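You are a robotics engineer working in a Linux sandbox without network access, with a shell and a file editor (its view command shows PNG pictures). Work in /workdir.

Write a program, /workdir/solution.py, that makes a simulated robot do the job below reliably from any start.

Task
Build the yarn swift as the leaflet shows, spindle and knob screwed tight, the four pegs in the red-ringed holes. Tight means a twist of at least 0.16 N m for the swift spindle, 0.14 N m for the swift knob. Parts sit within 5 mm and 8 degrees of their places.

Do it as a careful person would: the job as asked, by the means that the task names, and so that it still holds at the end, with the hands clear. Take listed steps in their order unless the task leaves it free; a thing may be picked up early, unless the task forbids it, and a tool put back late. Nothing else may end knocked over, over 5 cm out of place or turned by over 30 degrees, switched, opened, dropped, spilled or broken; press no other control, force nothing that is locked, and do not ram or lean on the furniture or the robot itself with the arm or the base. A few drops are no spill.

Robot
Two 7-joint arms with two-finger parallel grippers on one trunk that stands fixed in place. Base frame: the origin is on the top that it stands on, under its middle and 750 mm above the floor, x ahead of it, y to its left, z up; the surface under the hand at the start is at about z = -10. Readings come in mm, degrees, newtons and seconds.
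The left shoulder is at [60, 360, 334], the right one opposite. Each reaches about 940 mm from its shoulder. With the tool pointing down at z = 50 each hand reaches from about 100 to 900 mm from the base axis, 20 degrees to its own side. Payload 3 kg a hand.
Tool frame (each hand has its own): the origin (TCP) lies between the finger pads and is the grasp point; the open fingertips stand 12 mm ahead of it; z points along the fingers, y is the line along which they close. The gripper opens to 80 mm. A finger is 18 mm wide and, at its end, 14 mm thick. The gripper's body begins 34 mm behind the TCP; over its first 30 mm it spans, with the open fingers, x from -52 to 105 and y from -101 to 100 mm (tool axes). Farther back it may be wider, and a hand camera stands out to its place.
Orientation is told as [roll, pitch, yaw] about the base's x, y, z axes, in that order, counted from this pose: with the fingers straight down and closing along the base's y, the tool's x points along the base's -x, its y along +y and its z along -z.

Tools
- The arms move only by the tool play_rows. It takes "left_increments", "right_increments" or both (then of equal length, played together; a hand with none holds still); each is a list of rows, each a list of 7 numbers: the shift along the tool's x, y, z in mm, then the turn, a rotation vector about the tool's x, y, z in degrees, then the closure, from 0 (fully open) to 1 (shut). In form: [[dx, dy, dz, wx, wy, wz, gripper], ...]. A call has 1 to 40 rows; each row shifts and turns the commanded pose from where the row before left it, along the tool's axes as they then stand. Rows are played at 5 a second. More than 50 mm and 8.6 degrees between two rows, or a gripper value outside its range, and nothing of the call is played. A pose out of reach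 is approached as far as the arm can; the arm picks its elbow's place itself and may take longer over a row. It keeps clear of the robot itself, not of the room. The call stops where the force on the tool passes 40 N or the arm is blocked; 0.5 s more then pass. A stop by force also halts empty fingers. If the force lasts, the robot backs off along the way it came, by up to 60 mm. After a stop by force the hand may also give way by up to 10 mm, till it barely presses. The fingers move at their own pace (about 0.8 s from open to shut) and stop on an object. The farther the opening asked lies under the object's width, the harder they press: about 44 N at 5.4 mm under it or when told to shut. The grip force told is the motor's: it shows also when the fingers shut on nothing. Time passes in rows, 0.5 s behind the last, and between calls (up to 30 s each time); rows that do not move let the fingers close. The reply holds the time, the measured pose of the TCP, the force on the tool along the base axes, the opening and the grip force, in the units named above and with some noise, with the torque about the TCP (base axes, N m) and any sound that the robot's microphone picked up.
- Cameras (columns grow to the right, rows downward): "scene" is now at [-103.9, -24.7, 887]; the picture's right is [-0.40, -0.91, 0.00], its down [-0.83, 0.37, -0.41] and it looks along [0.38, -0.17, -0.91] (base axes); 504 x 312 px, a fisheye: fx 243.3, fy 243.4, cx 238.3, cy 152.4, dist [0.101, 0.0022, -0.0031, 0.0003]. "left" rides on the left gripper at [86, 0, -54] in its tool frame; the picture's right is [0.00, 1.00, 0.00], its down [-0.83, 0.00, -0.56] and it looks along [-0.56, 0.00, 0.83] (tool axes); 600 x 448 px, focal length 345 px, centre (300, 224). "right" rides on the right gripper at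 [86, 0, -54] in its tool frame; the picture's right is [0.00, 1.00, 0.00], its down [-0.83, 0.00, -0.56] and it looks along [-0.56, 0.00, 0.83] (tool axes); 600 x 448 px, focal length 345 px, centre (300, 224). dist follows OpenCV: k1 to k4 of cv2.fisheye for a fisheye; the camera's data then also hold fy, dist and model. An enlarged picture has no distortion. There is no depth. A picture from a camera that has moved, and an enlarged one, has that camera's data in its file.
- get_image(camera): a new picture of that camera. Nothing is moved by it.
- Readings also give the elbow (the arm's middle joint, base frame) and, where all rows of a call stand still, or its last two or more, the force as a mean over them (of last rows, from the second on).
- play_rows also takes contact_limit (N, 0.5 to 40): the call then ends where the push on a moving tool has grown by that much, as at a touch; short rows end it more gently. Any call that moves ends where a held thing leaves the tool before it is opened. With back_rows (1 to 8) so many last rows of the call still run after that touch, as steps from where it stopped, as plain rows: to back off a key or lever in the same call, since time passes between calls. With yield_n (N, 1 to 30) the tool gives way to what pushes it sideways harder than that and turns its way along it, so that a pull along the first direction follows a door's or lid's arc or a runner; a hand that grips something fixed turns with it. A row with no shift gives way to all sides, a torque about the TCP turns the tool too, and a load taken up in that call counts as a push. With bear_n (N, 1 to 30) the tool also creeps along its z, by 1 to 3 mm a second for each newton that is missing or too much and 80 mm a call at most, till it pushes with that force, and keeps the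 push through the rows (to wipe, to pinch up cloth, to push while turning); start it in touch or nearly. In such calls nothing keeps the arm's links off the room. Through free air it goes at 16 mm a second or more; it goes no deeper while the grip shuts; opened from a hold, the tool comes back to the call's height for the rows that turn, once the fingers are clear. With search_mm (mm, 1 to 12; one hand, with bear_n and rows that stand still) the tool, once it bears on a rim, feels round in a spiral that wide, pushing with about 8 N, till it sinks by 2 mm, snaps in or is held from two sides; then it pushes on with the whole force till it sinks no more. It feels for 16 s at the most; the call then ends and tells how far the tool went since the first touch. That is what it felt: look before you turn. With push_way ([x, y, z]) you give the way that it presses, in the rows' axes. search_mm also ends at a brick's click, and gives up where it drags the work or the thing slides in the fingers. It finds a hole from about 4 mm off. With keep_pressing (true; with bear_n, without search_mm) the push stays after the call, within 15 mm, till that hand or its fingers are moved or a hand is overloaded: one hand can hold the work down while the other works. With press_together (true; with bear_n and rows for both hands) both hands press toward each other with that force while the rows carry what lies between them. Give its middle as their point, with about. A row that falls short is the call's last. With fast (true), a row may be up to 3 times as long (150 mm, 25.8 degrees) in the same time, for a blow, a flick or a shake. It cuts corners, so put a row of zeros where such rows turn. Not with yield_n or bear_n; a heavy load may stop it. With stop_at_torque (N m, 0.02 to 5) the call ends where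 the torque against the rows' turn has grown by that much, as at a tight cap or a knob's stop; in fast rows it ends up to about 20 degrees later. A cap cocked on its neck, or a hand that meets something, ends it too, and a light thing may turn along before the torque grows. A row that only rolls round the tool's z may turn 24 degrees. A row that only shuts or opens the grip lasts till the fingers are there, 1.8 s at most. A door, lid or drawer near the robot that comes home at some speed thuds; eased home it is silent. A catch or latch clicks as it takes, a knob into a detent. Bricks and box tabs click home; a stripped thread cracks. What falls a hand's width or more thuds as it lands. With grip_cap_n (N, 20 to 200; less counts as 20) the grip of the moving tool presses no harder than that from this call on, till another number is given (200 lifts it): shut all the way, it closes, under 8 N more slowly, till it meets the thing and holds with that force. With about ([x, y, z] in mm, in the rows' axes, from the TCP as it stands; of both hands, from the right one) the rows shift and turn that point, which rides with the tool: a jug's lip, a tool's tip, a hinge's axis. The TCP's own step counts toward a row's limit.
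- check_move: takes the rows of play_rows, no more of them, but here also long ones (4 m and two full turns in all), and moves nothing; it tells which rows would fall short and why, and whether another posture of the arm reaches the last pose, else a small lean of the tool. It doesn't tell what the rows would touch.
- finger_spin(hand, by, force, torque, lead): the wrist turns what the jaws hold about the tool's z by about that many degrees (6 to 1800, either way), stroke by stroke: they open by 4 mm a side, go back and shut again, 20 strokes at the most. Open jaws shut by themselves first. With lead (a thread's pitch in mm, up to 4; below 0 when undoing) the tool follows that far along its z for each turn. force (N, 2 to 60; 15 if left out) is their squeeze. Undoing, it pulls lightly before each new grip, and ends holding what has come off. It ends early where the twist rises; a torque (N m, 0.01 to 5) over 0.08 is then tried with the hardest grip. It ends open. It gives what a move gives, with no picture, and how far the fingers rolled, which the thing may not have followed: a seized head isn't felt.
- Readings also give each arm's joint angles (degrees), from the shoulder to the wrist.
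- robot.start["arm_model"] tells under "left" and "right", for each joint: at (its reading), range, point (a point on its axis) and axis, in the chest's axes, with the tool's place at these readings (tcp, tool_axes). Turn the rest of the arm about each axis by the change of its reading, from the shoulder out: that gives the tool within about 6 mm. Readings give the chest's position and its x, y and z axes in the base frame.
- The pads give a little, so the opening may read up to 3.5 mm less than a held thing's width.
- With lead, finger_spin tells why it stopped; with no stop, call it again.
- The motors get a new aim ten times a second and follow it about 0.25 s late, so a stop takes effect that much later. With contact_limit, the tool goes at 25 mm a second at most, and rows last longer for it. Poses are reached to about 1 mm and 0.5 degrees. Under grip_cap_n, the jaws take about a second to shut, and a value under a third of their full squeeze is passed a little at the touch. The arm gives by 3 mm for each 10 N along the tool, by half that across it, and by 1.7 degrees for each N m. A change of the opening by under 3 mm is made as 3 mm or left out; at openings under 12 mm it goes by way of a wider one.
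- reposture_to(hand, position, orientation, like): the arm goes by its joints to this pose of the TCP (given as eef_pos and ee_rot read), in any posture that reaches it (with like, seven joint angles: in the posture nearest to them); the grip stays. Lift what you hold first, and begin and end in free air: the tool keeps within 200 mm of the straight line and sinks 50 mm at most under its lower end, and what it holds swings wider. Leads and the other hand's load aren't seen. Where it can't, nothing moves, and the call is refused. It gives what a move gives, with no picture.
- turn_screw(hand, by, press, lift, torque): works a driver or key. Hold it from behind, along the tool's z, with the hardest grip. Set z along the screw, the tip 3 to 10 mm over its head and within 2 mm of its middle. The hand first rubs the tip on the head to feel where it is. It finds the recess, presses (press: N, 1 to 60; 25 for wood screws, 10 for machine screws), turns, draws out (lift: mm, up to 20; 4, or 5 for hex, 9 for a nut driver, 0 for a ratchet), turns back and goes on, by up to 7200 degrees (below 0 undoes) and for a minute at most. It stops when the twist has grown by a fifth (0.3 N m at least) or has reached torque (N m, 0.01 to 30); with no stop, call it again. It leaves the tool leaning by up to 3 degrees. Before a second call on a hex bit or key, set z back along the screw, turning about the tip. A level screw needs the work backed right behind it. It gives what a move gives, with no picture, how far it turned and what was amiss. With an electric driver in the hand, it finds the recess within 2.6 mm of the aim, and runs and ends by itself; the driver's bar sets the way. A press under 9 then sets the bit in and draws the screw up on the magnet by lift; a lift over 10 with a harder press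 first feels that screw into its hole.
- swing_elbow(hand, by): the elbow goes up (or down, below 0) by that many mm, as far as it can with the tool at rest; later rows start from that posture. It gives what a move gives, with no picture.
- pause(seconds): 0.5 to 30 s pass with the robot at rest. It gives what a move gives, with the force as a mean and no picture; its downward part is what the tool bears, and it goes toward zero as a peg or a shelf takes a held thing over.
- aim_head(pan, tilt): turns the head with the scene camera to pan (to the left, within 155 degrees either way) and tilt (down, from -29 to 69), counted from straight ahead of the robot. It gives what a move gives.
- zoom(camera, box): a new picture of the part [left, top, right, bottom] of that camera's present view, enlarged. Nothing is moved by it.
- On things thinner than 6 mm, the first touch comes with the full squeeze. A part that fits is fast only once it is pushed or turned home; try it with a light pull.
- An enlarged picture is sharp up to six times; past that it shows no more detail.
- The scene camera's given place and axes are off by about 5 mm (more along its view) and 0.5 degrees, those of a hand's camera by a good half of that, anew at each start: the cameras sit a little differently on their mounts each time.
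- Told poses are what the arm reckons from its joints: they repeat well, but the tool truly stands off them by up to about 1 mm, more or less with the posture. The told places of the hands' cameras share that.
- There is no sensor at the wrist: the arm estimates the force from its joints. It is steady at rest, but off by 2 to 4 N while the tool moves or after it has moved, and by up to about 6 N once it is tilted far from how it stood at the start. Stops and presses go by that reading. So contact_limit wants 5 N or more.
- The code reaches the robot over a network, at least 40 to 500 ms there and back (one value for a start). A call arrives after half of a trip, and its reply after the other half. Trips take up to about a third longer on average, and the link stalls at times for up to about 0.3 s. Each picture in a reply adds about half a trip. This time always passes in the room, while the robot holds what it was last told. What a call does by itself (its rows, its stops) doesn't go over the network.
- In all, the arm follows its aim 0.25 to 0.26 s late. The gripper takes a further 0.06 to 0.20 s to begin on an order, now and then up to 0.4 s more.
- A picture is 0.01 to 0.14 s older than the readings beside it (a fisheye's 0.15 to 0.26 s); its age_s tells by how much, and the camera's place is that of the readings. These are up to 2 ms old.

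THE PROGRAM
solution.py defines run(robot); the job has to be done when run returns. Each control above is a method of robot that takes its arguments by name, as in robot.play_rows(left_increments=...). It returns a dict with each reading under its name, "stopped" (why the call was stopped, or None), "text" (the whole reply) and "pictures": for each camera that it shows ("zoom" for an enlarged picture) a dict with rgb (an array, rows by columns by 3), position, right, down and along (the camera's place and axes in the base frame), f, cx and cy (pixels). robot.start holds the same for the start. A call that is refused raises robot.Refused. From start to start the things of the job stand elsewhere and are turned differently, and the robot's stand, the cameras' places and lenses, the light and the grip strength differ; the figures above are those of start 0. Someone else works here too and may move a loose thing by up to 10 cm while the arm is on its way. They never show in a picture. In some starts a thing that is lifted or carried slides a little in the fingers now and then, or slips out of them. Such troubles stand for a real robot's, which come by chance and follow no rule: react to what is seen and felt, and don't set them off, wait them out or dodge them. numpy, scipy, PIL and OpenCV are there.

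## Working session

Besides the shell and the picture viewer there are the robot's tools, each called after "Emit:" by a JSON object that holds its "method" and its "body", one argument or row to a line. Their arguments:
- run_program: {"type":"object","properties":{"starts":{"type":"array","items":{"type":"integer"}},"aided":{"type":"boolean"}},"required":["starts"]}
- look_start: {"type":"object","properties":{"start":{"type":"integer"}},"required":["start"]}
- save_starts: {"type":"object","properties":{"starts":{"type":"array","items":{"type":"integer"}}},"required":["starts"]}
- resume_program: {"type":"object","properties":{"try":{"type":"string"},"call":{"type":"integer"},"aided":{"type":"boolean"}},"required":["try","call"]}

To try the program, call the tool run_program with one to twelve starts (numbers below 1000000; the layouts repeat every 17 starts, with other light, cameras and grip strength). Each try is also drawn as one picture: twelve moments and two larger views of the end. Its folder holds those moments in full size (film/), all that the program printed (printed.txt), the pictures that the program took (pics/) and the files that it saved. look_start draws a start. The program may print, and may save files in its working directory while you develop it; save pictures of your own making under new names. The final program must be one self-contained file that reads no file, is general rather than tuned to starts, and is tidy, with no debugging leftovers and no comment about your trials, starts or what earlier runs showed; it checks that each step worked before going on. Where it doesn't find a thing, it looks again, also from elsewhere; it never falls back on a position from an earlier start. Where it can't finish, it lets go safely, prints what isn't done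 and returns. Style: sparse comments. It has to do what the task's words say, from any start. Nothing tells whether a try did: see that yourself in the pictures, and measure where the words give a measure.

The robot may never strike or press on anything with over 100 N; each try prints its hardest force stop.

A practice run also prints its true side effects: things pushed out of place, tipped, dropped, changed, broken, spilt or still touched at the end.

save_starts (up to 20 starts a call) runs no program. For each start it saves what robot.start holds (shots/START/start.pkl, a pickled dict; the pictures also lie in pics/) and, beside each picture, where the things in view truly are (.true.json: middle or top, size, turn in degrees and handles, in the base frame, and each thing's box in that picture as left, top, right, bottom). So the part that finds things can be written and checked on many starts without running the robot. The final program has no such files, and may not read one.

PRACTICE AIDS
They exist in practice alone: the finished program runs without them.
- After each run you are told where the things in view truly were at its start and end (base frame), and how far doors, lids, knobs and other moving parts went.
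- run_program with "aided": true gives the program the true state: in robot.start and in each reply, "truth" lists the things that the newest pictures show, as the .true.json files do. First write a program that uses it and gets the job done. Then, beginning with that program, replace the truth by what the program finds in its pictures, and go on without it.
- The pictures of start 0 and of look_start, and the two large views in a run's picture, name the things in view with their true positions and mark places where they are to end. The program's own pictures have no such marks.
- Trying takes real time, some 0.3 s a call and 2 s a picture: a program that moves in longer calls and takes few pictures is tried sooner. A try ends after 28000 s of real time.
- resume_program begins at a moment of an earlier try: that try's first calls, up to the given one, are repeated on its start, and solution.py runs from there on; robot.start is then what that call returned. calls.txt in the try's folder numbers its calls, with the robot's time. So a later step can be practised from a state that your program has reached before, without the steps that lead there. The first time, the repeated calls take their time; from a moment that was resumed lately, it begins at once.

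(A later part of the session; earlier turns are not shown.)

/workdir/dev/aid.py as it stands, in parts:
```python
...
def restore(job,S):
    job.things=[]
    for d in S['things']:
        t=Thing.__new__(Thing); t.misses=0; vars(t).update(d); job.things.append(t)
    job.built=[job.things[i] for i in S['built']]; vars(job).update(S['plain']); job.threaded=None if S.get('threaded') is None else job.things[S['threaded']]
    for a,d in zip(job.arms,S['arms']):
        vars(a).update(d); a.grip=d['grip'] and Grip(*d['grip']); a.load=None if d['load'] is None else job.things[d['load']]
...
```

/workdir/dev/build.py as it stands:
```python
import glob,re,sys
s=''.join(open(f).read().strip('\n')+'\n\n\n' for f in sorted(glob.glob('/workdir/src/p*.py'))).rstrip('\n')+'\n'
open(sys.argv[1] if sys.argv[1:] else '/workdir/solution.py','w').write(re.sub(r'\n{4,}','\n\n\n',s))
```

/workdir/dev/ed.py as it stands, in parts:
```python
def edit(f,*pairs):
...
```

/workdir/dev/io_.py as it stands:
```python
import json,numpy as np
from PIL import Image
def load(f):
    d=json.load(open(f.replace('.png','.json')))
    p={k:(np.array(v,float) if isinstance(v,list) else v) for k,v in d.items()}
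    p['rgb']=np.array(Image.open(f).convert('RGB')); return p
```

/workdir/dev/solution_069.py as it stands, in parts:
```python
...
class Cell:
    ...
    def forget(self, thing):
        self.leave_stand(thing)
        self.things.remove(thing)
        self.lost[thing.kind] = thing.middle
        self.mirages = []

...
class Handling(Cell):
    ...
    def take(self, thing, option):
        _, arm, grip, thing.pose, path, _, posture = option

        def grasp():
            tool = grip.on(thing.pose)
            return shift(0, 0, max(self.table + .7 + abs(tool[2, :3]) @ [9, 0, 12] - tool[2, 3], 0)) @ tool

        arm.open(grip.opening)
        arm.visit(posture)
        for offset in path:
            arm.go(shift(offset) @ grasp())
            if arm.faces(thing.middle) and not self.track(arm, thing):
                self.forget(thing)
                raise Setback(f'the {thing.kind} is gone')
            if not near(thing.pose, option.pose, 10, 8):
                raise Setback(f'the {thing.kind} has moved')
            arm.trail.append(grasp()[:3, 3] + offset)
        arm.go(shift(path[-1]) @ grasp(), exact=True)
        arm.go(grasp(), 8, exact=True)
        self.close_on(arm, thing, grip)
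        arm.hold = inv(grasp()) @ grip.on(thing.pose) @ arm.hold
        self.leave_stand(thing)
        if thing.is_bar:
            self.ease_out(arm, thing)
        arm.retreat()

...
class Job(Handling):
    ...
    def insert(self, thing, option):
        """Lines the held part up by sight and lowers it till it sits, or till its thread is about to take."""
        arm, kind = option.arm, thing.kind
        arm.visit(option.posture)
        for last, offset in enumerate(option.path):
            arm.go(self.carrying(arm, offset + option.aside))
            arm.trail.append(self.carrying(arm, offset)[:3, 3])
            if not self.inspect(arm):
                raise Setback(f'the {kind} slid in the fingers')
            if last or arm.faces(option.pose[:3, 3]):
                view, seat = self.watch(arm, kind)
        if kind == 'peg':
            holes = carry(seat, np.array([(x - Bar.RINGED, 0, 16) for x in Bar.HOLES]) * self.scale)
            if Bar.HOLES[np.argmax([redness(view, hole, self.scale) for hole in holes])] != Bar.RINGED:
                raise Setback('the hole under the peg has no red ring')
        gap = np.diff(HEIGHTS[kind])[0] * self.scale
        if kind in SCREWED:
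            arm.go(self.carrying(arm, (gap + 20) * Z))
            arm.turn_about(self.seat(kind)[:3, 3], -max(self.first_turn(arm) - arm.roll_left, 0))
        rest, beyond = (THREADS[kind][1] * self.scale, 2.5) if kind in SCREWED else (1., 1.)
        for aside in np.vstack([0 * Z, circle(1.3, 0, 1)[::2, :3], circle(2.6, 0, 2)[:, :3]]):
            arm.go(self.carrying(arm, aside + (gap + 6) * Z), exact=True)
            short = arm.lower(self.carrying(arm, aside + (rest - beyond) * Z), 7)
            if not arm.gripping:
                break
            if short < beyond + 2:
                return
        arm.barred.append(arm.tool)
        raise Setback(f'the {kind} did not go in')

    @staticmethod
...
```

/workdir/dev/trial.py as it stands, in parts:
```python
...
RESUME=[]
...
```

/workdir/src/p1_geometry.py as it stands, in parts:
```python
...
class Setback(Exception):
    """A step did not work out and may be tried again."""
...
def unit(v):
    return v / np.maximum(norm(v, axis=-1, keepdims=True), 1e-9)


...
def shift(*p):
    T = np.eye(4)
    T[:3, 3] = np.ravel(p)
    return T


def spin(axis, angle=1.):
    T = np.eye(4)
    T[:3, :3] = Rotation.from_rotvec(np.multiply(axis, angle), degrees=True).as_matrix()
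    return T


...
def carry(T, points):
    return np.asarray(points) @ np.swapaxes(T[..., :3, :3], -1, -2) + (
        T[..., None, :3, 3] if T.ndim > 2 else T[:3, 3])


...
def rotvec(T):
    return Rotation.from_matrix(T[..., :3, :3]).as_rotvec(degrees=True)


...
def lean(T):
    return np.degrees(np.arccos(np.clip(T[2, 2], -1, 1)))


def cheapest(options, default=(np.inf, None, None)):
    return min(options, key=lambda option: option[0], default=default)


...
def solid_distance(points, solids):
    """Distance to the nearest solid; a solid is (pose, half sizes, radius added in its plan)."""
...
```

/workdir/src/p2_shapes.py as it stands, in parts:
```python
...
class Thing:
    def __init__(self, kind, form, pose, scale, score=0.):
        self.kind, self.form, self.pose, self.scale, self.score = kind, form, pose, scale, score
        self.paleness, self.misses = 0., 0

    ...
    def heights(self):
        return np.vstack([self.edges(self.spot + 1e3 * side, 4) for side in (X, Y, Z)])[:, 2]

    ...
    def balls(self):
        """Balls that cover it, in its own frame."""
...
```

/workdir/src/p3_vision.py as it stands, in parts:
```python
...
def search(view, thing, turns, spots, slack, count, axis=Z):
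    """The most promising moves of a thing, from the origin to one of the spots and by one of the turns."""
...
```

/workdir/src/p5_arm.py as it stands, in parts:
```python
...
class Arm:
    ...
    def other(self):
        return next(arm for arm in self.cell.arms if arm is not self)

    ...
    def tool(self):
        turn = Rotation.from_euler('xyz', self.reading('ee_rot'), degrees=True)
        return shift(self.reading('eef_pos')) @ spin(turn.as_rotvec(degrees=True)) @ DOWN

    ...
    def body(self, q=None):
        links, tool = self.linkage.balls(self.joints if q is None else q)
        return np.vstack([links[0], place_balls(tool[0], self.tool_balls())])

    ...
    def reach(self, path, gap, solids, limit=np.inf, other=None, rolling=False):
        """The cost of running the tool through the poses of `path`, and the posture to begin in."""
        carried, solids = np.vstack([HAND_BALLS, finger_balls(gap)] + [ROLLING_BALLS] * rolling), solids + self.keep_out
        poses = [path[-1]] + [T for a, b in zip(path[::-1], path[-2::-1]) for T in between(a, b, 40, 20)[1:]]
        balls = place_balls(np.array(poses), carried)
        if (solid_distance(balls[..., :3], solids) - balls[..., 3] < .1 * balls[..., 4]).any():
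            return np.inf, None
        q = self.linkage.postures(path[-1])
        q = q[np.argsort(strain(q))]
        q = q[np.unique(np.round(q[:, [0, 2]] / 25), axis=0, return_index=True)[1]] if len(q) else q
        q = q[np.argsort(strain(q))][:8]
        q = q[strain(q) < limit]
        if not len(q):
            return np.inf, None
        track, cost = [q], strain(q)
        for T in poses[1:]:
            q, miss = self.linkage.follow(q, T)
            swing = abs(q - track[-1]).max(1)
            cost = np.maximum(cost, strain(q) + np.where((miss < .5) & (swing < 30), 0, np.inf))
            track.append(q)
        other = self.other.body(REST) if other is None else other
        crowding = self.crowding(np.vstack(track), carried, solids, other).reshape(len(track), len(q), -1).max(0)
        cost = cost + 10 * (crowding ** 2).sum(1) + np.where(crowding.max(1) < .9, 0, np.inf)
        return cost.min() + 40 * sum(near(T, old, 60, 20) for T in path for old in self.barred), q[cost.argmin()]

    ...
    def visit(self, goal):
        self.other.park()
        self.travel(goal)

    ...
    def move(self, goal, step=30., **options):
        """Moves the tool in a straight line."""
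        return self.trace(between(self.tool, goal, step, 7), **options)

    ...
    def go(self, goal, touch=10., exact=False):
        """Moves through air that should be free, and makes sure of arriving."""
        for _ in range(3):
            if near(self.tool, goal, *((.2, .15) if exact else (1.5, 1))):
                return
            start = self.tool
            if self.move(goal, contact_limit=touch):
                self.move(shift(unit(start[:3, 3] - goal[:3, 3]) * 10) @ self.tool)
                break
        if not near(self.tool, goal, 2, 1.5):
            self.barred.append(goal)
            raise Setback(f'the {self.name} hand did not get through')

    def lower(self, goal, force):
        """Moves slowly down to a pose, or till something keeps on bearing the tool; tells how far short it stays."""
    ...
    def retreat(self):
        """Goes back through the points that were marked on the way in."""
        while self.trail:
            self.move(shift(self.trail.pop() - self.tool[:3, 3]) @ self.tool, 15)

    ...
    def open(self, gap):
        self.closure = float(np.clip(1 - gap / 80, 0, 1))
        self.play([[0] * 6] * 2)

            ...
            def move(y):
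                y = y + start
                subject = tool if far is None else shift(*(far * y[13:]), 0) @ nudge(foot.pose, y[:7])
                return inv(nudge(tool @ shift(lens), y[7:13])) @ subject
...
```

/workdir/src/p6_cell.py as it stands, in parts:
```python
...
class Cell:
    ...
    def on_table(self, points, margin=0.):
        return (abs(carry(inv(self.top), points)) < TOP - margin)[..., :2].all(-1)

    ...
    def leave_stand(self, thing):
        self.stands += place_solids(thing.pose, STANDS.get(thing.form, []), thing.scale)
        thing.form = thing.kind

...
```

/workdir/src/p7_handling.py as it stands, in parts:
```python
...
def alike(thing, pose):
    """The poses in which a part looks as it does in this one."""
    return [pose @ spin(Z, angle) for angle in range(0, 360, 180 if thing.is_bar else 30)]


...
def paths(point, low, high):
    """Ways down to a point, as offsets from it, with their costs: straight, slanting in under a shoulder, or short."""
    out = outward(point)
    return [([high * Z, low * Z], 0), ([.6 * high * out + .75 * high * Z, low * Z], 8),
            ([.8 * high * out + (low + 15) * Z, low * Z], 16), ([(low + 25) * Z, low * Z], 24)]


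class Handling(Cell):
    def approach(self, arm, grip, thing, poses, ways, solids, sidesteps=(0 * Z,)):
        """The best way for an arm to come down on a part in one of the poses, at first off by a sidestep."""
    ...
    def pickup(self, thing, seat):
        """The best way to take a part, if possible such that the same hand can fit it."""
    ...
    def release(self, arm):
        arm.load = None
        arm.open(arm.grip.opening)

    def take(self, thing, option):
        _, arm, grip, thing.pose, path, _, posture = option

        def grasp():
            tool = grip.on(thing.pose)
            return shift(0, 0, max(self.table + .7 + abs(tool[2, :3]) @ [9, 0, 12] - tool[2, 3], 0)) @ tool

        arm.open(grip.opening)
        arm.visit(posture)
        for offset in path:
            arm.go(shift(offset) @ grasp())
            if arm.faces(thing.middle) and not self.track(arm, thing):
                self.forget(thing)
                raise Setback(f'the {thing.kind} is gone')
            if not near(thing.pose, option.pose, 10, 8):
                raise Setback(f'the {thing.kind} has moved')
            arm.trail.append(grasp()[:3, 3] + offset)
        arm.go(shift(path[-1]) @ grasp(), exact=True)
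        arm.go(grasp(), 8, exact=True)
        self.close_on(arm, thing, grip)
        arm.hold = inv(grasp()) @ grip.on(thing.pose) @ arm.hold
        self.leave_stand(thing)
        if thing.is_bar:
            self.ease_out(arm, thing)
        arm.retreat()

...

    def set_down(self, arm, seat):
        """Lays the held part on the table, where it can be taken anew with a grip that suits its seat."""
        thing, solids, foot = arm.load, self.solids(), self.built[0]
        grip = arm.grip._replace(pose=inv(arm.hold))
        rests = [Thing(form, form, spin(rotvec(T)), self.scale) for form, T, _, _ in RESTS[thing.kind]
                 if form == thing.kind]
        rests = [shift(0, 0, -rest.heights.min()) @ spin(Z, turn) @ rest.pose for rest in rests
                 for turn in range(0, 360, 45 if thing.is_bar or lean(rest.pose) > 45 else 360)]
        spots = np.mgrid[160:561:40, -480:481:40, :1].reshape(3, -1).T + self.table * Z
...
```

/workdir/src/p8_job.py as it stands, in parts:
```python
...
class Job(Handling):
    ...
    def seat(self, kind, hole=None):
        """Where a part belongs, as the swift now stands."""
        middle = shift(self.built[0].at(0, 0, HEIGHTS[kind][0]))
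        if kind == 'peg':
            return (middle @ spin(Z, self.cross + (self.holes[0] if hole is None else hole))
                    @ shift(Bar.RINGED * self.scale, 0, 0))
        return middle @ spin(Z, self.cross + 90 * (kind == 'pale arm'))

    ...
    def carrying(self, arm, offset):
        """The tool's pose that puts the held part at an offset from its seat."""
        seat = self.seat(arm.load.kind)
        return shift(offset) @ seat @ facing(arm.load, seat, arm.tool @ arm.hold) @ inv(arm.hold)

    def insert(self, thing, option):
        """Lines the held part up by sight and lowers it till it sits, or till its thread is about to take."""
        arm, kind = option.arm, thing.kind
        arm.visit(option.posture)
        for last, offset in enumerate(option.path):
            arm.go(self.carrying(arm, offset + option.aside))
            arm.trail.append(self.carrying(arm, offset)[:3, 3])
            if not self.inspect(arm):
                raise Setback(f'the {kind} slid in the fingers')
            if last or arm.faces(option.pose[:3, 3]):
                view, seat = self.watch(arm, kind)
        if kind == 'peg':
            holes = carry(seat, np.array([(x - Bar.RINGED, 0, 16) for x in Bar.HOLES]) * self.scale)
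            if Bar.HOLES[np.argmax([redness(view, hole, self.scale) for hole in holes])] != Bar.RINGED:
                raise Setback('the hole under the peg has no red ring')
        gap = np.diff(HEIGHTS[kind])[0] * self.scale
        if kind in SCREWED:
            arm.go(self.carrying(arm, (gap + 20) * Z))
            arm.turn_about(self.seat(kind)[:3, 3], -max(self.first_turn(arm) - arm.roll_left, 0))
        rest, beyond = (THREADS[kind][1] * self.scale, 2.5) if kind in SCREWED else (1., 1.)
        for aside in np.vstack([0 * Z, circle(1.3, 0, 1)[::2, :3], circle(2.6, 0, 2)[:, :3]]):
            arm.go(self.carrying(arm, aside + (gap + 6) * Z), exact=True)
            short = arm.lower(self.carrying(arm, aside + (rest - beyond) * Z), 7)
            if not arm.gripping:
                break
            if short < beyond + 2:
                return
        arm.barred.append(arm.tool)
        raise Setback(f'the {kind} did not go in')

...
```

```bash
cd /workdir && cat > solution.py <<'EOF'
def run(robot):
    print('\n'.join(l for l in robot.start['text'].split('\n') if l.startswith(('left_e', 'left_w', 'left_t', 'left_f', 'stop', 'left hand'))))
EOF
```

```text
(no output)
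```

Emit:
{"method": "resume_program", "body": {
  "try": "071_start250",
  "call": 374
}}

```text
start 250: the program ran to its end; ended at 702 s after 0 calls; force stops 0; side effects: swift knob is still touched; picture: runs/074_start250/film.png
truly, at the start (base frame, mm): limestone swift foot middle [311.0, 92.0, 28.0], turned -90.0 degrees; brass washer middle [360.0, -97.0, 18.0], turned -81.0 degrees; dark swift arm middle [322.0, 238.0, 3.0], turned -6.0 degrees; pale swift arm middle [544.0, 364.0, 3.0], turned 4.0 degrees; skein peg middle [239.0, -98.0, 56.0], turned -122.0 degrees; skein peg middle [211.0, -141.0, 56.0], turned -122.0 degrees; skein peg middle [184.0, -185.0, 56.0], turned -122.0 degrees; skein peg middle [156.0, -228.0, 56.0], turned -122.0 degrees; swift spindle middle [464.0, -187.0, 10.0], turned 93.0 degrees; swift knob middle [539.0, 60.0, 10.0], turned -107.0 degrees; leaflet middle [740.0, -191.0, 118.0], turned -91.0 degrees; washer block middle [360.0, -97.0, 8.0], turned -81.0 degrees
truly, at the end (base frame, mm): limestone swift foot middle [311.0, 92.0, 28.0], turned -90.0 degrees; dark swift arm middle [312.0, 92.0, 152.0], turned -45.0 degrees; pale swift arm middle [312.0, 92.0, 152.0], turned -135.0 degrees; skein peg middle [239.0, -98.0, 56.0], turned -122.0 degrees; skein peg middle [211.0, -141.0, 56.0], turned -122.0 degrees; skein peg middle [184.0, -185.0, 56.0], turned -122.0 degrees; skein peg middle [156.0, -228.0, 56.0], turned -122.0 degrees; swift spindle middle [311.0, 92.0, 113.0], turned -12.0 degrees; swift knob middle [311.0, 92.0, 191.0], turned 48.0 degrees; washer block middle [360.0, -97.0, 8.0], turned -81.0 degrees; peg block middle [197.0, -163.0, 3.0], turned -122.0 degrees
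left_eef_pos: [311.8, 92.2, 202.1]
left_ee_rot: [0.0, -0.4, 3.9]
left_wrist_force: [-1.9, 0.6, 1.3]
left_torque: [-0.01, -0.14, 0.15]
left_finger_gap: 31.2
left_elbow: [21.0, 355.9, 658.0]
stopped in row 6 (left hand): the force on the tool changed by as much as was asked; the commanded pose now lies on the row's line, as far along as the tool got
```

Emit:
{"method": "resume_program", "body": {
  "try": "071_start250",
  "call": 375
}}

```text
start 250: the program ran to its end; ended at 703 s after 0 calls; force stops 0; side effects: swift knob is still touched; picture: runs/075_start250/film.png
truly, at the start (base frame, mm): limestone swift foot middle [311.0, 92.0, 28.0], turned -90.0 degrees; brass washer middle [360.0, -97.0, 18.0], turned -81.0 degrees; dark swift arm middle [322.0, 238.0, 3.0], turned -6.0 degrees; pale swift arm middle [544.0, 364.0, 3.0], turned 4.0 degrees; skein peg middle [239.0, -98.0, 56.0], turned -122.0 degrees; skein peg middle [211.0, -141.0, 56.0], turned -122.0 degrees; skein peg middle [184.0, -185.0, 56.0], turned -122.0 degrees; skein peg middle [156.0, -228.0, 56.0], turned -122.0 degrees; swift spindle middle [464.0, -187.0, 10.0], turned 93.0 degrees; swift knob middle [539.0, 60.0, 10.0], turned -107.0 degrees; leaflet middle [740.0, -191.0, 118.0], turned -91.0 degrees; washer block middle [360.0, -97.0, 8.0], turned -81.0 degrees
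truly, at the end (base frame, mm): limestone swift foot middle [311.0, 92.0, 28.0], turned -90.0 degrees; brass washer middle [311.0, 93.0, 138.0], turned 160.0 degrees; dark swift arm middle [312.0, 92.0, 152.0], turned -45.0 degrees; pale swift arm middle [312.0, 92.0, 152.0], turned -135.0 degrees; skein peg middle [239.0, -98.0, 56.0], turned -122.0 degrees; skein peg middle [211.0, -141.0, 56.0], turned -122.0 degrees; skein peg middle [184.0, -185.0, 56.0], turned -122.0 degrees; skein peg middle [156.0, -228.0, 56.0], turned -122.0 degrees; swift spindle middle [311.0, 92.0, 113.0], turned -12.0 degrees; swift knob middle [311.0, 92.0, 191.0], turned 48.0 degrees; washer block middle [360.0, -97.0, 8.0], turned -81.0 degrees; peg block middle [197.0, -163.0, 3.0], turned -122.0 degrees
left_eef_pos: [311.9, 92.1, 202.1]
left_ee_rot: [0.0, -0.3, 3.9]
left_wrist_force: [-2.4, 1.1, 1.7]
left_torque: [-0.03, -0.14, 0.14]
left_finger_gap: 31.2
left_elbow: [21.0, 355.9, 658.0]
stopped in row 3 (left hand): the force on the tool changed by as much as was asked; the commanded pose now lies on the row's line, as far along as the tool got
```

```bash
cd /workdir && cp dev/solution_069.py solution.py && sed -n 80,140p dev/aid.py; cat dev/ed.py; cat dev/wide.py; cat dev/env.py; ls dev
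```

```text
def offline(run,call):
    Dead.start=dict(pickle.load(open('/workdir/shots/0/start.pkl','rb')))
    job=Job(Dead()); S=state_at(run,call); restore(job,S); job.readings=S['readings']; return job
def overview_of(f):
    import os
    fs=[g for g in sorted(glob.glob(os.path.dirname(f)+'/*.pkl')) if g>=f][:8]
    R=Replay.__new__(Replay); R.shots=[shot(g) for g in fs]; R.i=0; R.start=dict(pickle.load(open('/workdir/shots/0/start.pkl','rb')))
    c=R.cell(); return c,c.overview()
def edit(f,*pairs):
    import glob
    f=f if '/' in f else glob.glob(f'/workdir/src/{f}*.py')[0]
    s=open(f).read()
    for p in pairs:
        if len(p)==2:
            assert s.count(p[0])==1,(f,p[0],s.count(p[0])); s=s.replace(*p)
        else:
            a=s.index(p[0]); b=s.index(p[1],a) if p[1] else len(s); s=s[:a]+p[2]+s[b:]
    open(f,'w').write(s)
"""calls at which a full-frame hand picture was taken"""
import sys,glob,json
for run in sys.argv[1:]:
    d=glob.glob(f'/workdir/runs/{run}*')[0]
    calls=[int(l.split()[0]) for l in open(d+'/calls.txt') if l.split()[-1]=='zoom']
    fs=sorted(glob.glob(d+'/pics/*_zoom.json'),key=lambda f:int(f.split('/')[-1].split('_')[0]))
    print(run,[(c,round(json.load(open(f))['f'])) for c,f in zip(calls,fs) if json.load(open(f))['f']<480 and c>60])
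import glob,sys,json,time,pickle
sys.path.insert(0,'/workdir/dev')
for _f in sorted(glob.glob('/workdir/src/p*.py')): exec(compile(open(_f).read(),_f,'exec'))
from io_ import load
from PIL import Image
def draw(view,rgb,edges,k=2,colour=(0,255,255)):
    im=rgb if rgb.shape[1]!=view.size[0] or k==1 else cv2.resize(rgb,None,fx=k,fy=k,interpolation=cv2.INTER_CUBIC)
    for u,v in view.pixels(edges[:,:3]):
        cv2.circle(im,(int(((u+.5)*k-.5)*8),int(((v+.5)*k-.5)*8)),8,colour,-1,cv2.LINE_AA,3)
    return im
def sheet(ims,cols,out,scale=1):
    h=max(i.shape[0] for i in ims);w=max(i.shape[1] for i in ims)
    W=np.zeros((((len(ims)+cols-1)//cols)*h,cols*w,3),np.uint8)
    for j,i in enumerate(ims): W[j//cols*h:j//cols*h+i.shape[0],j%cols*w:j%cols*w+i.shape[1]]=i
    if scale!=1: W=cv2.resize(W,None,fx=scale,fy=scale,interpolation=cv2.INTER_AREA)
    Image.fromarray(W).save(out)
__pycache__
aid.py
bench.py
build.py
bundle.py
caltest.py
cling.py
drops.py
ed.py
env.py
fall.sh
falltest.py
findtest.py
holds.py
io_.py
judge.py
kin.py
lib.py
lost.py
mont.py
overviews.pkl
plantest.py
probe.py
pz.py
rd.py
rep.sh
sh.py
solution_046.py
solution_051.py
solution_052.py
solution_069.py
src_before_wrap
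state228.py
stats.sh
topview.py
trial.py
wide.py
```

```bash
cd /workdir && cat dev/plantest.py; ls runs | grep -E "^0(47|48|49|50)" | tr '\n' ' '; du -sh runs; df -h /workdir | tail -1
```

```text
exec(open('/workdir/dev/env.py').read()); exec(open('/workdir/dev/aid.py').read())
def world(n,cls=None):
    r=Replay('021_start111'); c=(cls or Handling)(r); c.readings=r.shots[0]['readings']
    c.things,s=true_things(layout(n)); c.scale=s; foot=c.every('foot')[0]; c.table=foot.spot[2]; foot.pose=shift(foot.spot); c.built=[foot]; c.floor=c.table+140
    x,y,a=[(380,0,-3),(350,280,6),(280,60,-40),(360,140,6),(390,190,1),(350,245,6),(380,-235,4),(380,110,0),(380,40,-1),(410,70,-4),(390,60,-6),(350,190,-3),(400,60,1),(400,130,-3),(370,-70,1),(390,220,3),(400,140,-1)][n%17]
    c.top=shift(x,y,0)@spin(Z,a); c.walls=place_solids(c.top,WALLS)
    P=c.every('peg')
    while len(P)<4:
        P.append(P[-1].moved(shift(P[-1].spot-P[-2].spot))); c.things.append(P[-1])
    return c
if __name__=='__main__':
  for n in map(int,sys.argv[1:]):
    c=world(n); foot=c.built[0]; s=c.scale; t=time.time()
    def show(th,seats):
        o=c.pickup(th,seats)
        return ('%s%.0f/%d'%(o.arm.name[0].upper(),o.cost,[g.cost==o.grip.cost and np.allclose(g.pose,o.grip.pose) for g in grips(th)].index(True))).replace('/0','') if o.arm else 'NONE'
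    out=[]
    for kind,h in (('spindle',60),('washer',141.3)):
        th=c.every(kind)[0]; seat=shift(foot.at(0,0,h)); out.append(show(th,seat)); th.pose=seat; th.form=kind; c.built.append(th)
    print(n,foot.spot[:2],*out,end='')
    old=[(t_,t_.pose,t_.form) for t_ in c.things]
    for yaw in (0,30,60):
        out=[]
        for kind,h,a in (('dark arm',145.3,0),('pale arm',145.3,90),('knob',169.3,0)):
            th=c.every(kind)[0]; seat=shift(foot.at(0,0,h))@spin(Z,yaw+a); out.append(show(th,seat)); th.pose=seat
        for k,th in enumerate(c.every('peg')):
            seat=shift(foot.at(0,0,151.3))@spin(Z,yaw+90*k)@shift(140*s,0,0); out.append(show(th,seat)); th.pose=seat; th.form='peg'
        print(' |',*out,end='' if yaw<60 else ' %.0fs\n'%(time.time()-t))
        for t_,p,f in old: t_.pose=p; t_.form=f
047_start174 047_start175 047_start178 047_start179 047_start183 047_start185 048_start187 048_start188 048_start190 048_start191 048_start192 048_start193 049_start188 050_start194 050_start195 050_start196 050_start199 050_start202 050_start205 5.6G	runs
/dev/vda        252G  7.1G   75G   9% /
```

```bash
cd /workdir && cp -r src dev/src_069 && (python dev/plantest.py 0 1 2 3 4 5 6 7 8 > /tmp/before_a.txt 2>&1 & python dev/plantest.py 9 10 11 12 13 14 15 16 > /tmp/before_b.txt 2>&1; wait) && python - <<'EOF'
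exec(open('/workdir/dev/ed.py').read())
edit('p5',("""                self.move(shift(unit(start[:3, 3] - goal[:3, 3]) * 10) @ self.tool)
""","""                back = start[:3, 3] - self.tool[:3, 3]
                self.move(shift(unit(back) * min(norm(back), 10)) @ self.tool)
"""),
("""        other = self.other.body(REST) if other is None else other
""","""        other = self.other.body(REST) + [0, 0, 0, 12, 0] if other is None else other
"""))
edit('p2',("self.paleness, self.misses = 0., 0","self.paleness, self.misses, self.socket = 0., 0, None"))
edit('p7',("""        self.leave_stand(thing)
        if thing.is_bar:""","""        thing.socket = thing.pose if thing.form == 'peg in block' else None
        self.leave_stand(thing)
        if thing.is_bar:"""),
("    def set_down(self, arm, seat):",None,'''    def resting_places(self, thing, solids):
        """The forms and poses in which a part can be left: in its block, or on the table where there is most room."""
        if thing.socket is not None:
            yield 'peg in block', thing.socket
        rests = [Thing(form, form, spin(rotvec(T)), self.scale) for form, T, _, _ in RESTS[thing.kind]
                 if form == thing.kind]
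        rests = [shift(0, 0, -rest.heights.min()) @ spin(Z, turn) @ rest.pose for rest in rests
                 for turn in range(0, 360, 45 if thing.is_bar or lean(rest.pose) > 45 else 360)]
        spots = np.mgrid[160:561:40, -480:481:40, :1].reshape(3, -1).T + self.table * Z
        spots = spots[self.on_table(spots, 230 if thing.is_bar else 130)]
        away = norm(spots - self.built[0].spot, axis=1)
        room = np.minimum(solid_distance(spots + 20 * Z, solids), away - 190)
        for spot, rest in itertools.product(spots[np.argsort(.1 * away - np.minimum(room, 100))], rests):
            if solid_distance(carry(shift(spot) @ rest, thing.balls()[:, :3]), solids).min() > 45:
                yield thing.kind, shift(spot) @ rest

    def set_down(self, arm, seat):
        """Puts the held part where it can be taken anew with a grip that suits its seat."""
        thing, grip, solids, options = arm.load, arm.grip._replace(pose=inv(arm.hold)), self.solids(), []
        for form, pose in self.resting_places(thing, solids):
            ways = paths(pose[:3, 3], 40, 170)[:None if form in STANDS else 1]
            option = self.approach(arm, grip, thing, alike(thing, pose), ways, solids)
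            if option.arm:
                thing.pose = option.pose
                onward = min(self.pickup(thing, seat).cost, 500)
                options.append((option.cost + onward + 100 * (form not in STANDS), option, form))
            if len(options) == 14:
                break
        _, option, form = cheapest(options)
        if not option:
            raise Setback(f'no room to set the {thing.kind} down')
        thing.socket = None
        arm.visit(option.posture)
        for offset in option.path:
            arm.go(shift(offset) @ option.pose @ grip.pose, exact=True)
            arm.trail.append(arm.tool[:3, 3])
        if arm.lower(shift(0, 0, -.5) @ option.pose @ grip.pose, 6) > 8 and form in STANDS:
            raise Setback('the peg did not go back into its block')
        self.release(arm)
        thing.form, thing.pose = form, option.pose
        arm.retreat()
'''))
edit('p8',("""            arm.go(self.carrying(arm, aside + (gap + 6) * Z), exact=True)
            short = arm.lower(self.carrying(arm, aside + (rest - beyond) * Z), 7)
            if not arm.gripping:
                break
            if short < beyond + 2:
                return
""","""            above = self.carrying(arm, aside + (gap + 6) * Z)
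            arm.go(above, exact=True)
            short = arm.lower(self.carrying(arm, aside + (rest - beyond) * Z), 7)
            # A part that seems to stay short has gone in all the same if it withstands a light pull.
            entered = short < beyond + 2 or arm.move(above, 2, contact_limit=10)
            if not arm.gripping:
                break
            if entered:
                return
"""))
EOF
(python dev/plantest.py 0 1 2 3 4 5 6 7 8 > /tmp/after_a.txt 2>&1 & python dev/plantest.py 9 10 11 12 13 14 15 16 > /tmp/after_b.txt 2>&1; wait); diff <(cat /tmp/before_?.txt | sed 's/ [0-9]*s$//') <(cat /tmp/after_?.txt | sed 's/ [0-9]*s$//') | grep '^[<>]' | sort -k2,2n -s | cut -c1-200
```

```text
< 0 [281.  -1.] L161/1 R5 | R3 L2 R6 L27/2 L7 L9 L26/2 | R4 L2 R6 L3 L20 L9 L25/2 | R4 L2 R6 L3 L9 L21/2 L26/2
> 0 [281.  -1.] L168/3 R5 | R3 L2 R6 L27/2 L7 L15 L31/2 | R4 L2 R6 L3 L20 L15 L31/2 | R4 L2 R6 L3 L9 L21/2 L31/2
< 1 [408. 264.] L129/1 L2 | L16 L34 R12 L17 L2 R26/1 L3 | L16 L33 NONE L13 L23/1 L21/2 L3 | L15 L33 R5 L12 R24/1 L3 L7
> 1 [408. 264.] L129/1 L2 | L16 L34 R12 L17 L2 R26/1 L3 | L16 L33 NONE L13 L23/1 L21/2 L3 | L15 L33 R5 L12 R25/2 L3 L7
< 2 [361.  22.] R183/10 L4 | R4 L2 L44/2 L23 L22 L42/2 NONE | R4 L2 L58/2 L26/2 L25 L42/2 NONE | R4 L2 L44/2 L23 L24 L42/2 NONE
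> 2 [361.  22.] R183/10 L4 | R4 L2 L44/2 L27/1 L23 L63/2 NONE | R4 L2 L58/2 L27/2 L26 L63/2 NONE | R4 L2 L44/2 L26/2 L25 L63/2 NONE
< 4 [198. 162.] L151/2 R3 | L37/2 L30/2 NONE L39/2 R42/4 R28/1 L3 | L58/4 L261/11 R75/2 NONE R98/4 L20 L3 | L44/4 L28/2 NONE R5 R42/4 L3 L3
> 4 [198. 162.] L151/2 R3 | L37/2 L30/2 NONE L39/2 R43/4 R36 L3 | L58/4 L261/11 R75/2 NONE R291 L20 L3 | L44/4 L28/2 NONE R5 R63/6 L3 L3
< 5 [386. 263.] L130/1 R3 | L41 L2 R23/2 L8 L8 R25/2 L6 | L41 L2 NONE L7 R22/2 L23/1 L5 | L41 L2 R13 L8 R11 L5 L6
> 5 [386. 263.] L130/1 R3 | L41 L2 R23/2 L8 L8 R26/2 L6 | L41 L2 NONE L7 R22/2 L23/1 L5 | L41 L2 R13 L8 R11 L5 L6
< 8 [325.  18.] L130/1 R2 | R3 L2 L13 L5 L3 L16 L28/2 | L2 L1 L16 L2 L12 L16 L28/2 | R3 L2 L13 L2 L8 L19 L28/2
> 8 [325.  18.] L130/1 R2 | R3 L2 L15 L5 L3 L21/2 L35/2 | L2 L1 L18 L2 L12 L22/2 L36/2 | R3 L2 L15 L2 L8 L21/2 L38/4
< 10 [225. 212.] L131/1 R3 | L42/4 R11 R8 R20 R25/2 R43/2 L3 | L54/4 L310/2 R27/2 R8 R59/6 L38/1 L3 | L65/4 L289 R7 R9 R53/4 L19 L3
> 10 [225. 212.] L131/1 R3 | L42/4 R11 R8 R20 R29/2 R44/4 L3 | L54/4 L310/2 R27/2 R8 L282 L38/1 L3 | L65/4 L289 R7 R9 R68/6 L19 L3
< 11 [168. 168.] L144/2 R3 | R3 L39/2 R72/3 R65/6 R58/4 R45 L3 | R4 L291 R71/3 L60/2 R292 R27/2 L3 | R4 L39/2 R73/3 R6 L69/6 L6 L3
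> 11 [168. 168.] L144/2 R3 | R3 L39/2 R72/3 R65/6 R61/4 R46 L3 | R4 L291 R71/3 L60/2 R292 R27/2 L3 | R4 L39/2 R73/3 R6 L69/6 L6 L3
< 14 [408. -63.] R128/1 L3 | L4 R4 L36/2 L17 L26/2 L32/2 L29/2 | L3 R3 L20 L17 L26/2 L32 L29/2 | L4 R3 L20 L24 L30/2 L31 L29/2
> 14 [408. -63.] R128/1 L3 | L4 R4 L36/2 L21/2 L28/2 L36/2 R41/3 | L3 R3 L20 L23 L28/2 L36/2 R40/3 | L4 R3 L20 L26/2 L32/2 L35/2 R39/3
< 15 [357. 243.] L144/5 R3 | L11 L20 NONE L8 L9 R26/1 L3 | L11 L17 NONE L8 R18 L20/2 L3 | L16 L17 R49/2 L7 R19 L3 L3
> 15 [357. 243.] L144/5 R3 | L11 L20 NONE L8 L9 R26/1 L3 | L11 L17 NONE L8 R18 L20/2 L3 | L16 L17 R49/2 L7 R20 L3 L3
```

```bash
cd /workdir && python - <<'EOF'
exec(open('/workdir/dev/ed.py').read())
edit('p5',("self.other.body(REST) + [0, 0, 0, 12, 0] if","self.other.body(REST) if"))
edit('/workdir/dev/aid.py',("t.misses=0;","t.misses=0; t.socket=None;"))
EOF
grep -n "ADDED\|take\|SETBACK" runs/050_start195/log.txt | cut -c1-80 | tail -14; ls runs/050_start195/s | wc -l
```

```text
67: 306 take pale arm left cost 2 tilt 0 grip 0 skew 0 [  0.   0. 170.] [  5.   
86: 346 ADDED pale arm t=609
87: 348 take knob left cost 11 tilt 0 grip 0 skew 0 [  0.   0. 170.] [ 88.  11. 
108: 444 ADDED knob t=775
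109: 446 take peg left cost 4 tilt 0 grip 0 skew 0 [  0.   0. 170.] [ 73.  22.  
123: 478 ADDED peg t=835
124: 480 take peg left cost 4 tilt 0 grip 0 skew 0 [  0.   0. 170.] [ 75.  31.  
138: 513 ADDED peg t=896
139: 515 take peg left cost 13 tilt 0 grip 0 skew 0 [  0.   0. 170.] [ 63.  42. 
141: 522 SETBACK the peg has moved
142: 522 take peg left cost 37 tilt 15 grip 2 skew 0 [  0.   0. 170.] [ 61.  54.
155: 557 ADDED peg t=976
156: 559 take peg left cost 11 tilt 0 grip 0 skew 0 [  0.   0. 170.] [ 63.  42. 
170: 591 ADDED peg t=1035
596
```

```bash
cd /workdir && cat > solution.py <<'EOF'
exec(open('/workdir/dev/trial.py').read()); STOP['setbacks']=25
RESUME[:]=['050_start195',347]
N={}
_insert=Job.insert
def insert(self,thing,option):
    k=len(self.built); N[k]=N.get(k,0)+1
    if thing.kind=='peg' and N[k]<=2:
        option.arm.visit(option.posture); raise Setback('injected')
    BIAS[:]=[4]
    return _insert(self,thing,option)
Job.insert=insert
BIAS=[]
_lower=Arm.lower
def lower(self,*a):
    return _lower(self,*a)+(BIAS.pop() if BIAS else 0)
Arm.lower=lower
EOF
```

```text
(no output)
```

Emit:
{"method": "resume_program", "body": {
  "try": "050_start195",
  "call": 347,
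  "aided": true
}}

```text
start 195: the program ran to its end; ended at 1417 s after 415 calls; force stops 0; side effects: none; picture: runs/076_start195/film.png
truly, at the start (base frame, mm): limestone swift foot middle [325.0, 18.0, 35.0], turned -12.0 degrees; brass washer middle [365.0, -145.0, 26.0], turned -87.0 degrees; dark swift arm middle [374.0, 189.0, 10.0], turned -7.0 degrees; pale swift arm middle [494.0, 312.0, 10.0], turned 10.0 degrees; skein peg middle [267.0, -263.0, 63.0], turned -101.0 degrees; skein peg middle [257.0, -313.0, 63.0], turned -101.0 degrees; skein peg middle [248.0, -363.0, 63.0], turned -101.0 degrees; skein peg middle [238.0, -413.0, 63.0], turned -101.0 degrees; swift spindle middle [424.0, -255.0, 18.0], turned -167.0 degrees; swift knob middle [86.0, -188.0, 18.0], turned 7.0 degrees; leaflet middle [624.0, -361.0, 136.0], turned -90.0 degrees; peg block middle [253.0, -338.0, 10.0], turned -101.0 degrees; washer block middle [365.0, -145.0, 16.0], turned -87.0 degrees
truly, at the end (base frame, mm): limestone swift foot middle [325.0, 18.0, 35.0], turned -12.0 degrees; brass washer middle [325.0, 18.0, 144.0], turned -146.0 degrees; dark swift arm middle [324.0, 18.0, 158.0], turned -106.0 degrees; pale swift arm middle [325.0, 18.0, 158.0], turned 164.0 degrees; skein peg middle [362.0, 154.0, 211.0], turned 89.0 degrees; skein peg middle [190.0, 56.0, 212.0], turned -115.0 degrees; skein peg middle [287.0, -117.0, 212.0], turned -179.0 degrees; skein peg middle [460.0, -20.0, 211.0], turned 0.0 degrees; swift spindle middle [325.0, 18.0, 119.0], turned 96.0 degrees; swift knob middle [325.0, 18.0, 189.0], turned 79.0 degrees
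The knob is tight: it withstands 0.44 N m.
Trying again: injected.
Trying again: injected.
Trying again: injected.
Trying again: injected.
Trying again: injected.
Trying again: injected.
Trying again: injected.
Trying again: injected.
The swift is built.
```

```bash
cd /workdir && grep -v "inspect\|watch\|gap \|clings" runs/$(ls runs | tail -1)/log.txt | cut -c1-110
```

```text
 352 take knob left cost 11 tilt 0 grip 0 skew 0 [  0.   0. 170.] [ 88.  11.  -0. 127.   0.  43. -33.]
 356  track l knob True 0.73>0.76 [  86.1 -187.6   17.6] [-0.3  0.6 -0.4]
 358  track l knob True 0.76>0.74 [  85.9 -187.8   17.5] [-0.3 -0.2 -0.1]
 368 insert knob left cost 4 [  0.   0. 100.] [  53.  -17.   -1.  143.   -0.   55. -173.]
 380   stopped play_rows row 9 (left): force on tool changed 
 380  short 1.1
 381   stopped play_rows row 4 (left): force on tool changed 
 386  measure knob 0.78 5.6 true ('5.8', 0)
 395  measure knob 0.76 4.6 true ('4.8', 0)
 404  measure knob 0.78 3.5 true ('3.8', 0)
 413  measure knob 0.80 2.6 true ('2.8', 0)
 422  measure knob 0.81 1.5 true ('1.8', 0)
 431  measure knob 0.80 0.5 true ('0.8', 0)
 445  twist 0.44 1
 445 ADDED knob t=787
 447 take peg left cost 4 tilt 0 grip 0 skew 0 [  0.   0. 170.] [ 73.  22.  -2.  98.   1.  60. -79.]
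 452  track l peg in block True 0.59>0.54 [ 266.5 -263.5   71.6] [-0.  -0.1  0. ]
 454  track l peg in block True 0.54>0.59 [ 266.5 -263.5   71.5] [-0.   0.  -0.1]
 467 SETBACK injected
 471 SETBACK injected
 472 set_down left
 482  short 2.0
 485 take peg left cost 3 tilt 0 grip 0 skew 0 [  0.   0. 170.] [  73.   22.   -2.   98.    1.   59. -169.]
 489  track l peg in block True 0.73>0.67 [ 265.2 -263.1   71.5] [-1.2  0.4 -0. ]
 491  track l peg in block True 0.67>0.61 [ 265.4 -262.9   71.1] [ 0.2  0.2 -0.4]
 501 insert peg left cost 1 [  0.   0. 100.] [ 34. -33.   0. 149.  -0.  65.  79.]
 513  short 1.8
 517  short 0.7
 518   stopped play_rows row 15 (left): force on tool changed
 522  measure peg 0.79 1.3 true ('0.0', 1)
 522 ADDED peg t=943
 524 take peg left cost 4 tilt 0 grip 0 skew 0 [  0.   0. 170.] [ 75.  31.  -2.  85.   1.  64. -47.]
 529  track l peg in block True 0.74>0.50 [ 256.5 -313.3   71.5] [-0.6  0.4  0.1]
 531  track l peg in block True 0.50>0.52 [ 256.6 -313.1   71.5] [0.1 0.2 0.1]
 544 SETBACK injected
 548 SETBACK injected
 549 set_down left
 559   stopped play_rows row 28 (left): force on tool changed
 559  short 1.4
 562 take peg left cost 4 tilt 0 grip 0 skew 0 [  0.   0. 170.] [ 75.  30.  -2.  85.   1.  64. -47.]
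 566  track l peg in block True 0.72>0.48 [ 256.  -314.2   71.6] [-0.6 -1.1  0.1]
 568  track l peg in block True 0.48>0.52 [ 255.6 -314.1   71.6] [-0.4  0.1 -0. ]
 578 insert peg left cost 2 [  0.   0. 100.] [ 66. -40.   1. 154.   1.  66. -69.]
 590  short 0.3
 595  short 1.4
 596   stopped play_rows row 14 (left): force on tool changed
 600  measure peg 0.82 0.7 true ('0.8', 3)
 600 ADDED peg t=1096
 602 take peg left cost 14 tilt 0 grip 0 skew 0 [  0.   0. 170.] [ 63.  42.  18.  68. -13.  71. -69.]
 607  track l peg in block True 0.71>0.56 [ 247.4 -363.7   71.5] [-0.1 -0.1  0.1]
 609  track l peg in block True 0.56>0.61 [ 247.7 -363.4   71.7] [0.3 0.3 0.1]
 622 SETBACK injected
 626 SETBACK injected
 627 set_down left
 637  short 0.3
 640 take peg left cost 13 tilt 0 grip 0 skew 0 [  0.   0. 170.] [ 63.  42.  19.  68. -13.  72. -69.]
 644  track l peg in block True 0.71>0.53 [ 248.2 -363.7   71.7] [ 0.5 -0.2  0.1]
 646  track l peg in block True 0.53>0.61 [ 248.4 -363.6   71.8] [0.2 0.1 0. ]
 656 insert peg left cost 1 [  0.   0. 100.] [  64.   -2.    0.  119.    1.   64. -161.]
 668  short 0.3
 673  short 0.9
 678  measure peg 0.72 0.7 true ('1.1', 2)
 678 ADDED peg t=1249
 680 take peg left cost 27 tilt 15 grip 2 skew 0 [  0.   0. 170.] [ 61.  54.  25.  52.  -6.  73. -73.]
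 685  track l peg in block True 0.54>0.65 [ 238.3 -413.2   71.7] [-0.2 -0.2  0.1]
 687  track l peg in block True 0.65>0.64 [ 238.2 -413.5   71.4] [-0.1 -0.3 -0.2]
 700 SETBACK injected
 704 SETBACK injected
 705 set_down left
 715  short 0.4
 718 take peg left cost 27 tilt 15 grip 2 skew 0 [  0.   0. 170.] [ 61.  54.  25.  51.  -6.  73. -73.]
 722  track l peg in block True 0.71>0.64 [ 239.4 -413.5   71.5] [ 1.2 -0.   0.1]
 724  track l peg in block True 0.64>0.65 [ 239.4 -413.1   71.2] [-0.   0.4 -0.3]
 734 insert peg left cost 9 [  0.   0. 100.] [ 49.  -9.  -5. 131.  -1.  43.  -2.]
 746  short 2.0
 751  short 2.1
 752   stopped play_rows row 16 (left): force on tool changed
 756  measure peg 0.78 0.3 true ('-0.2', 1)
 756 ADDED peg t=1406
 761 VERDICT sp 0/0/0 br 0/0/0 da 1/1/0 pa 0/1/0 kn 0/1/0 sk -1/0/1 sk -1/1/2 sk -1/1/2 sk -1/0/1
```

```bash
cd /workdir && python - <<'EOF'
import glob,re,numpy as np,collections
S=collections.defaultdict(list); F=[]
for f in sorted(glob.glob('runs/0[3-7]*/log.txt')):
    taking=False
    for l in open(f):
        if ' take ' in l: taking=True
        elif 'track' in l and taking:
            m=re.search(r'track \w (.*) (True|False) ([\d.]+)>([\d.]+) \[(.*?)\] \[(.*?)\]',l)
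            if m:
                d=np.array(m[6].split(),float)
                if m[2]=='True': S[m[1]].append((float(m[4]),np.linalg.norm(d)))
                else: F.append((f[5:17],l.split()[0],m[1]))
        elif 'gap' in l or 'SETBACK' in l: taking=False
for k,v in S.items():
    v=np.array(v); print(k,len(v),np.percentile(v[:,0],[0,1,5,25,50]).round(2),'shift',np.percentile(v[:,1],[50,90,95]).round(1))
print(F)
EOF
```

```text
spindle 68 [0.66 0.67 0.68 0.72 0.76] shift [0.4 1.  1.3]
washer on block 64 [0.64 0.65 0.7  0.8  0.83] shift [0.4 0.8 0.9]
dark arm 56 [0.6  0.6  0.62 0.67 0.72] shift [0.4 1.  1.2]
pale arm 62 [0.8  0.81 0.83 0.86 0.88] shift [0.4 0.7 0.8]
knob 105 [0.49 0.52 0.54 0.66 0.7 ] shift [0.6 2.2 2.6]
peg in block 187 [0.47 0.5  0.53 0.63 0.68] shift [0.4 0.9 1.1]
peg 19 [0.49 0.49 0.5  0.54 0.72] shift [ 1.3  9.9 10. ]
washer 20 [0.72 0.73 0.79 0.82 0.86] shift [0.4 0.8 1.5]
[('044_start163', '705', 'peg'), ('044_start163', '739', 'peg'), ('044_start166', '523', 'peg in block'), ('044_start166', '535', 'peg in block'), ('044_start166', '547', 'peg in block'), ('044_start166', '559', 'peg in block'), ('044_start166', '571', 'peg in block'), ('044_start166', '583', 'peg in block'), ('044_start166', '595', 'peg in block'), ('044_start167', '642', 'peg'), ('044_start167', '1115', 'peg'), ('044_start169', '691', 'peg in block'), ('044_start169', '803', 'peg in block'), ('044_start169', '935', 'peg in block'), ('044_start169', '978', 'peg in block'), ('047_start174', '397', 'knob'), ('047_start179', '441', 'knob'), ('047_start179', '455', 'knob'), ('047_start179', '678', 'knob'), ('047_start179', '717', 'knob'), ('047_start179', '761', 'knob'), ('047_start179', '853', 'knob'), ('047_start179', '898', 'knob'), ('047_start179', '1022', 'knob')]
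```

```bash
cd /workdir && python - <<'EOF'
import glob,re,numpy as np,collections
S=collections.defaultdict(list); n=0
for f in sorted(glob.glob('runs/0[3-7]*/log.txt')):
    T=[];F=[]
    for l in open(f):
        if ' take ' in l: break
        m=re.search(r'track \w (.*) (True|False) ([\d.]+)>([\d.]+) \[(.*?)\] \[(.*?)\]',l)
        if m: (T if m[2]=='True' else F).append((m[1],np.array(m[5].split(),float),float(m[3]),float(m[4]),l.split()[0]))
    n+=bool(T)
    for k,p,a,b,c in T: S[k].append((a,b))
    for k,p,a,b,c in F: print(f[5:17],c,k,p,a,'REAL' if any(np.linalg.norm(p-q)<10 for _,q,*_ in T) else '')
print(n)
for k,v in S.items():
    v=np.array(v); print(k,len(v),'far',np.percentile(v[:,0],[0,5,50]).round(2),'close',np.percentile(v[:,1],[0,1,5,25,50]).round(2))
EOF
```

```text
047_start175 77 spindle [388.8 414.9  12.5] 0.36 
048_start190 77 spindle [369.8 288.7  12.3] 0.38 
30
spindle 30 far [0.36 0.37 0.58] close [0.69 0.69 0.7  0.74 0.77]
washer on block 30 far [0.54 0.54 0.6 ] close [0.68 0.71 0.77 0.79 0.82]
dark arm 30 far [0.67 0.71 0.76] close [0.69 0.69 0.71 0.8  0.82]
pale arm 30 far [0.47 0.51 0.72] close [0.67 0.68 0.7  0.77 0.84]
knob 30 far [0.36 0.42 0.6 ] close [0.57 0.59 0.63 0.66 0.7 ]
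peg in block 120 far [0.36 0.51 0.67] close [0.49 0.52 0.57 0.67 0.7 ]
```

```bash
cd /workdir && python - <<'EOF'
exec(open('/workdir/dev/ed.py').read())
edit('p7',("""                self.forget(thing)
                raise Setback(f'the {thing.kind} is gone')""","""                arm.barred.append(arm.tool)
                self.forget(thing)
                raise Setback(f'the {thing.kind} is not seen where it was')"""))
EOF
python dev/build.py && awk 'length>120' solution.py | wc -l && python -c "import ast;ast.parse(open('solution.py').read())" && wc -l solution.py && cp solution.py dev/solution_077.py && diff dev/solution_069.py solution.py | grep -c '^[<>]'
```

```text
0
1992 solution.py
60
```

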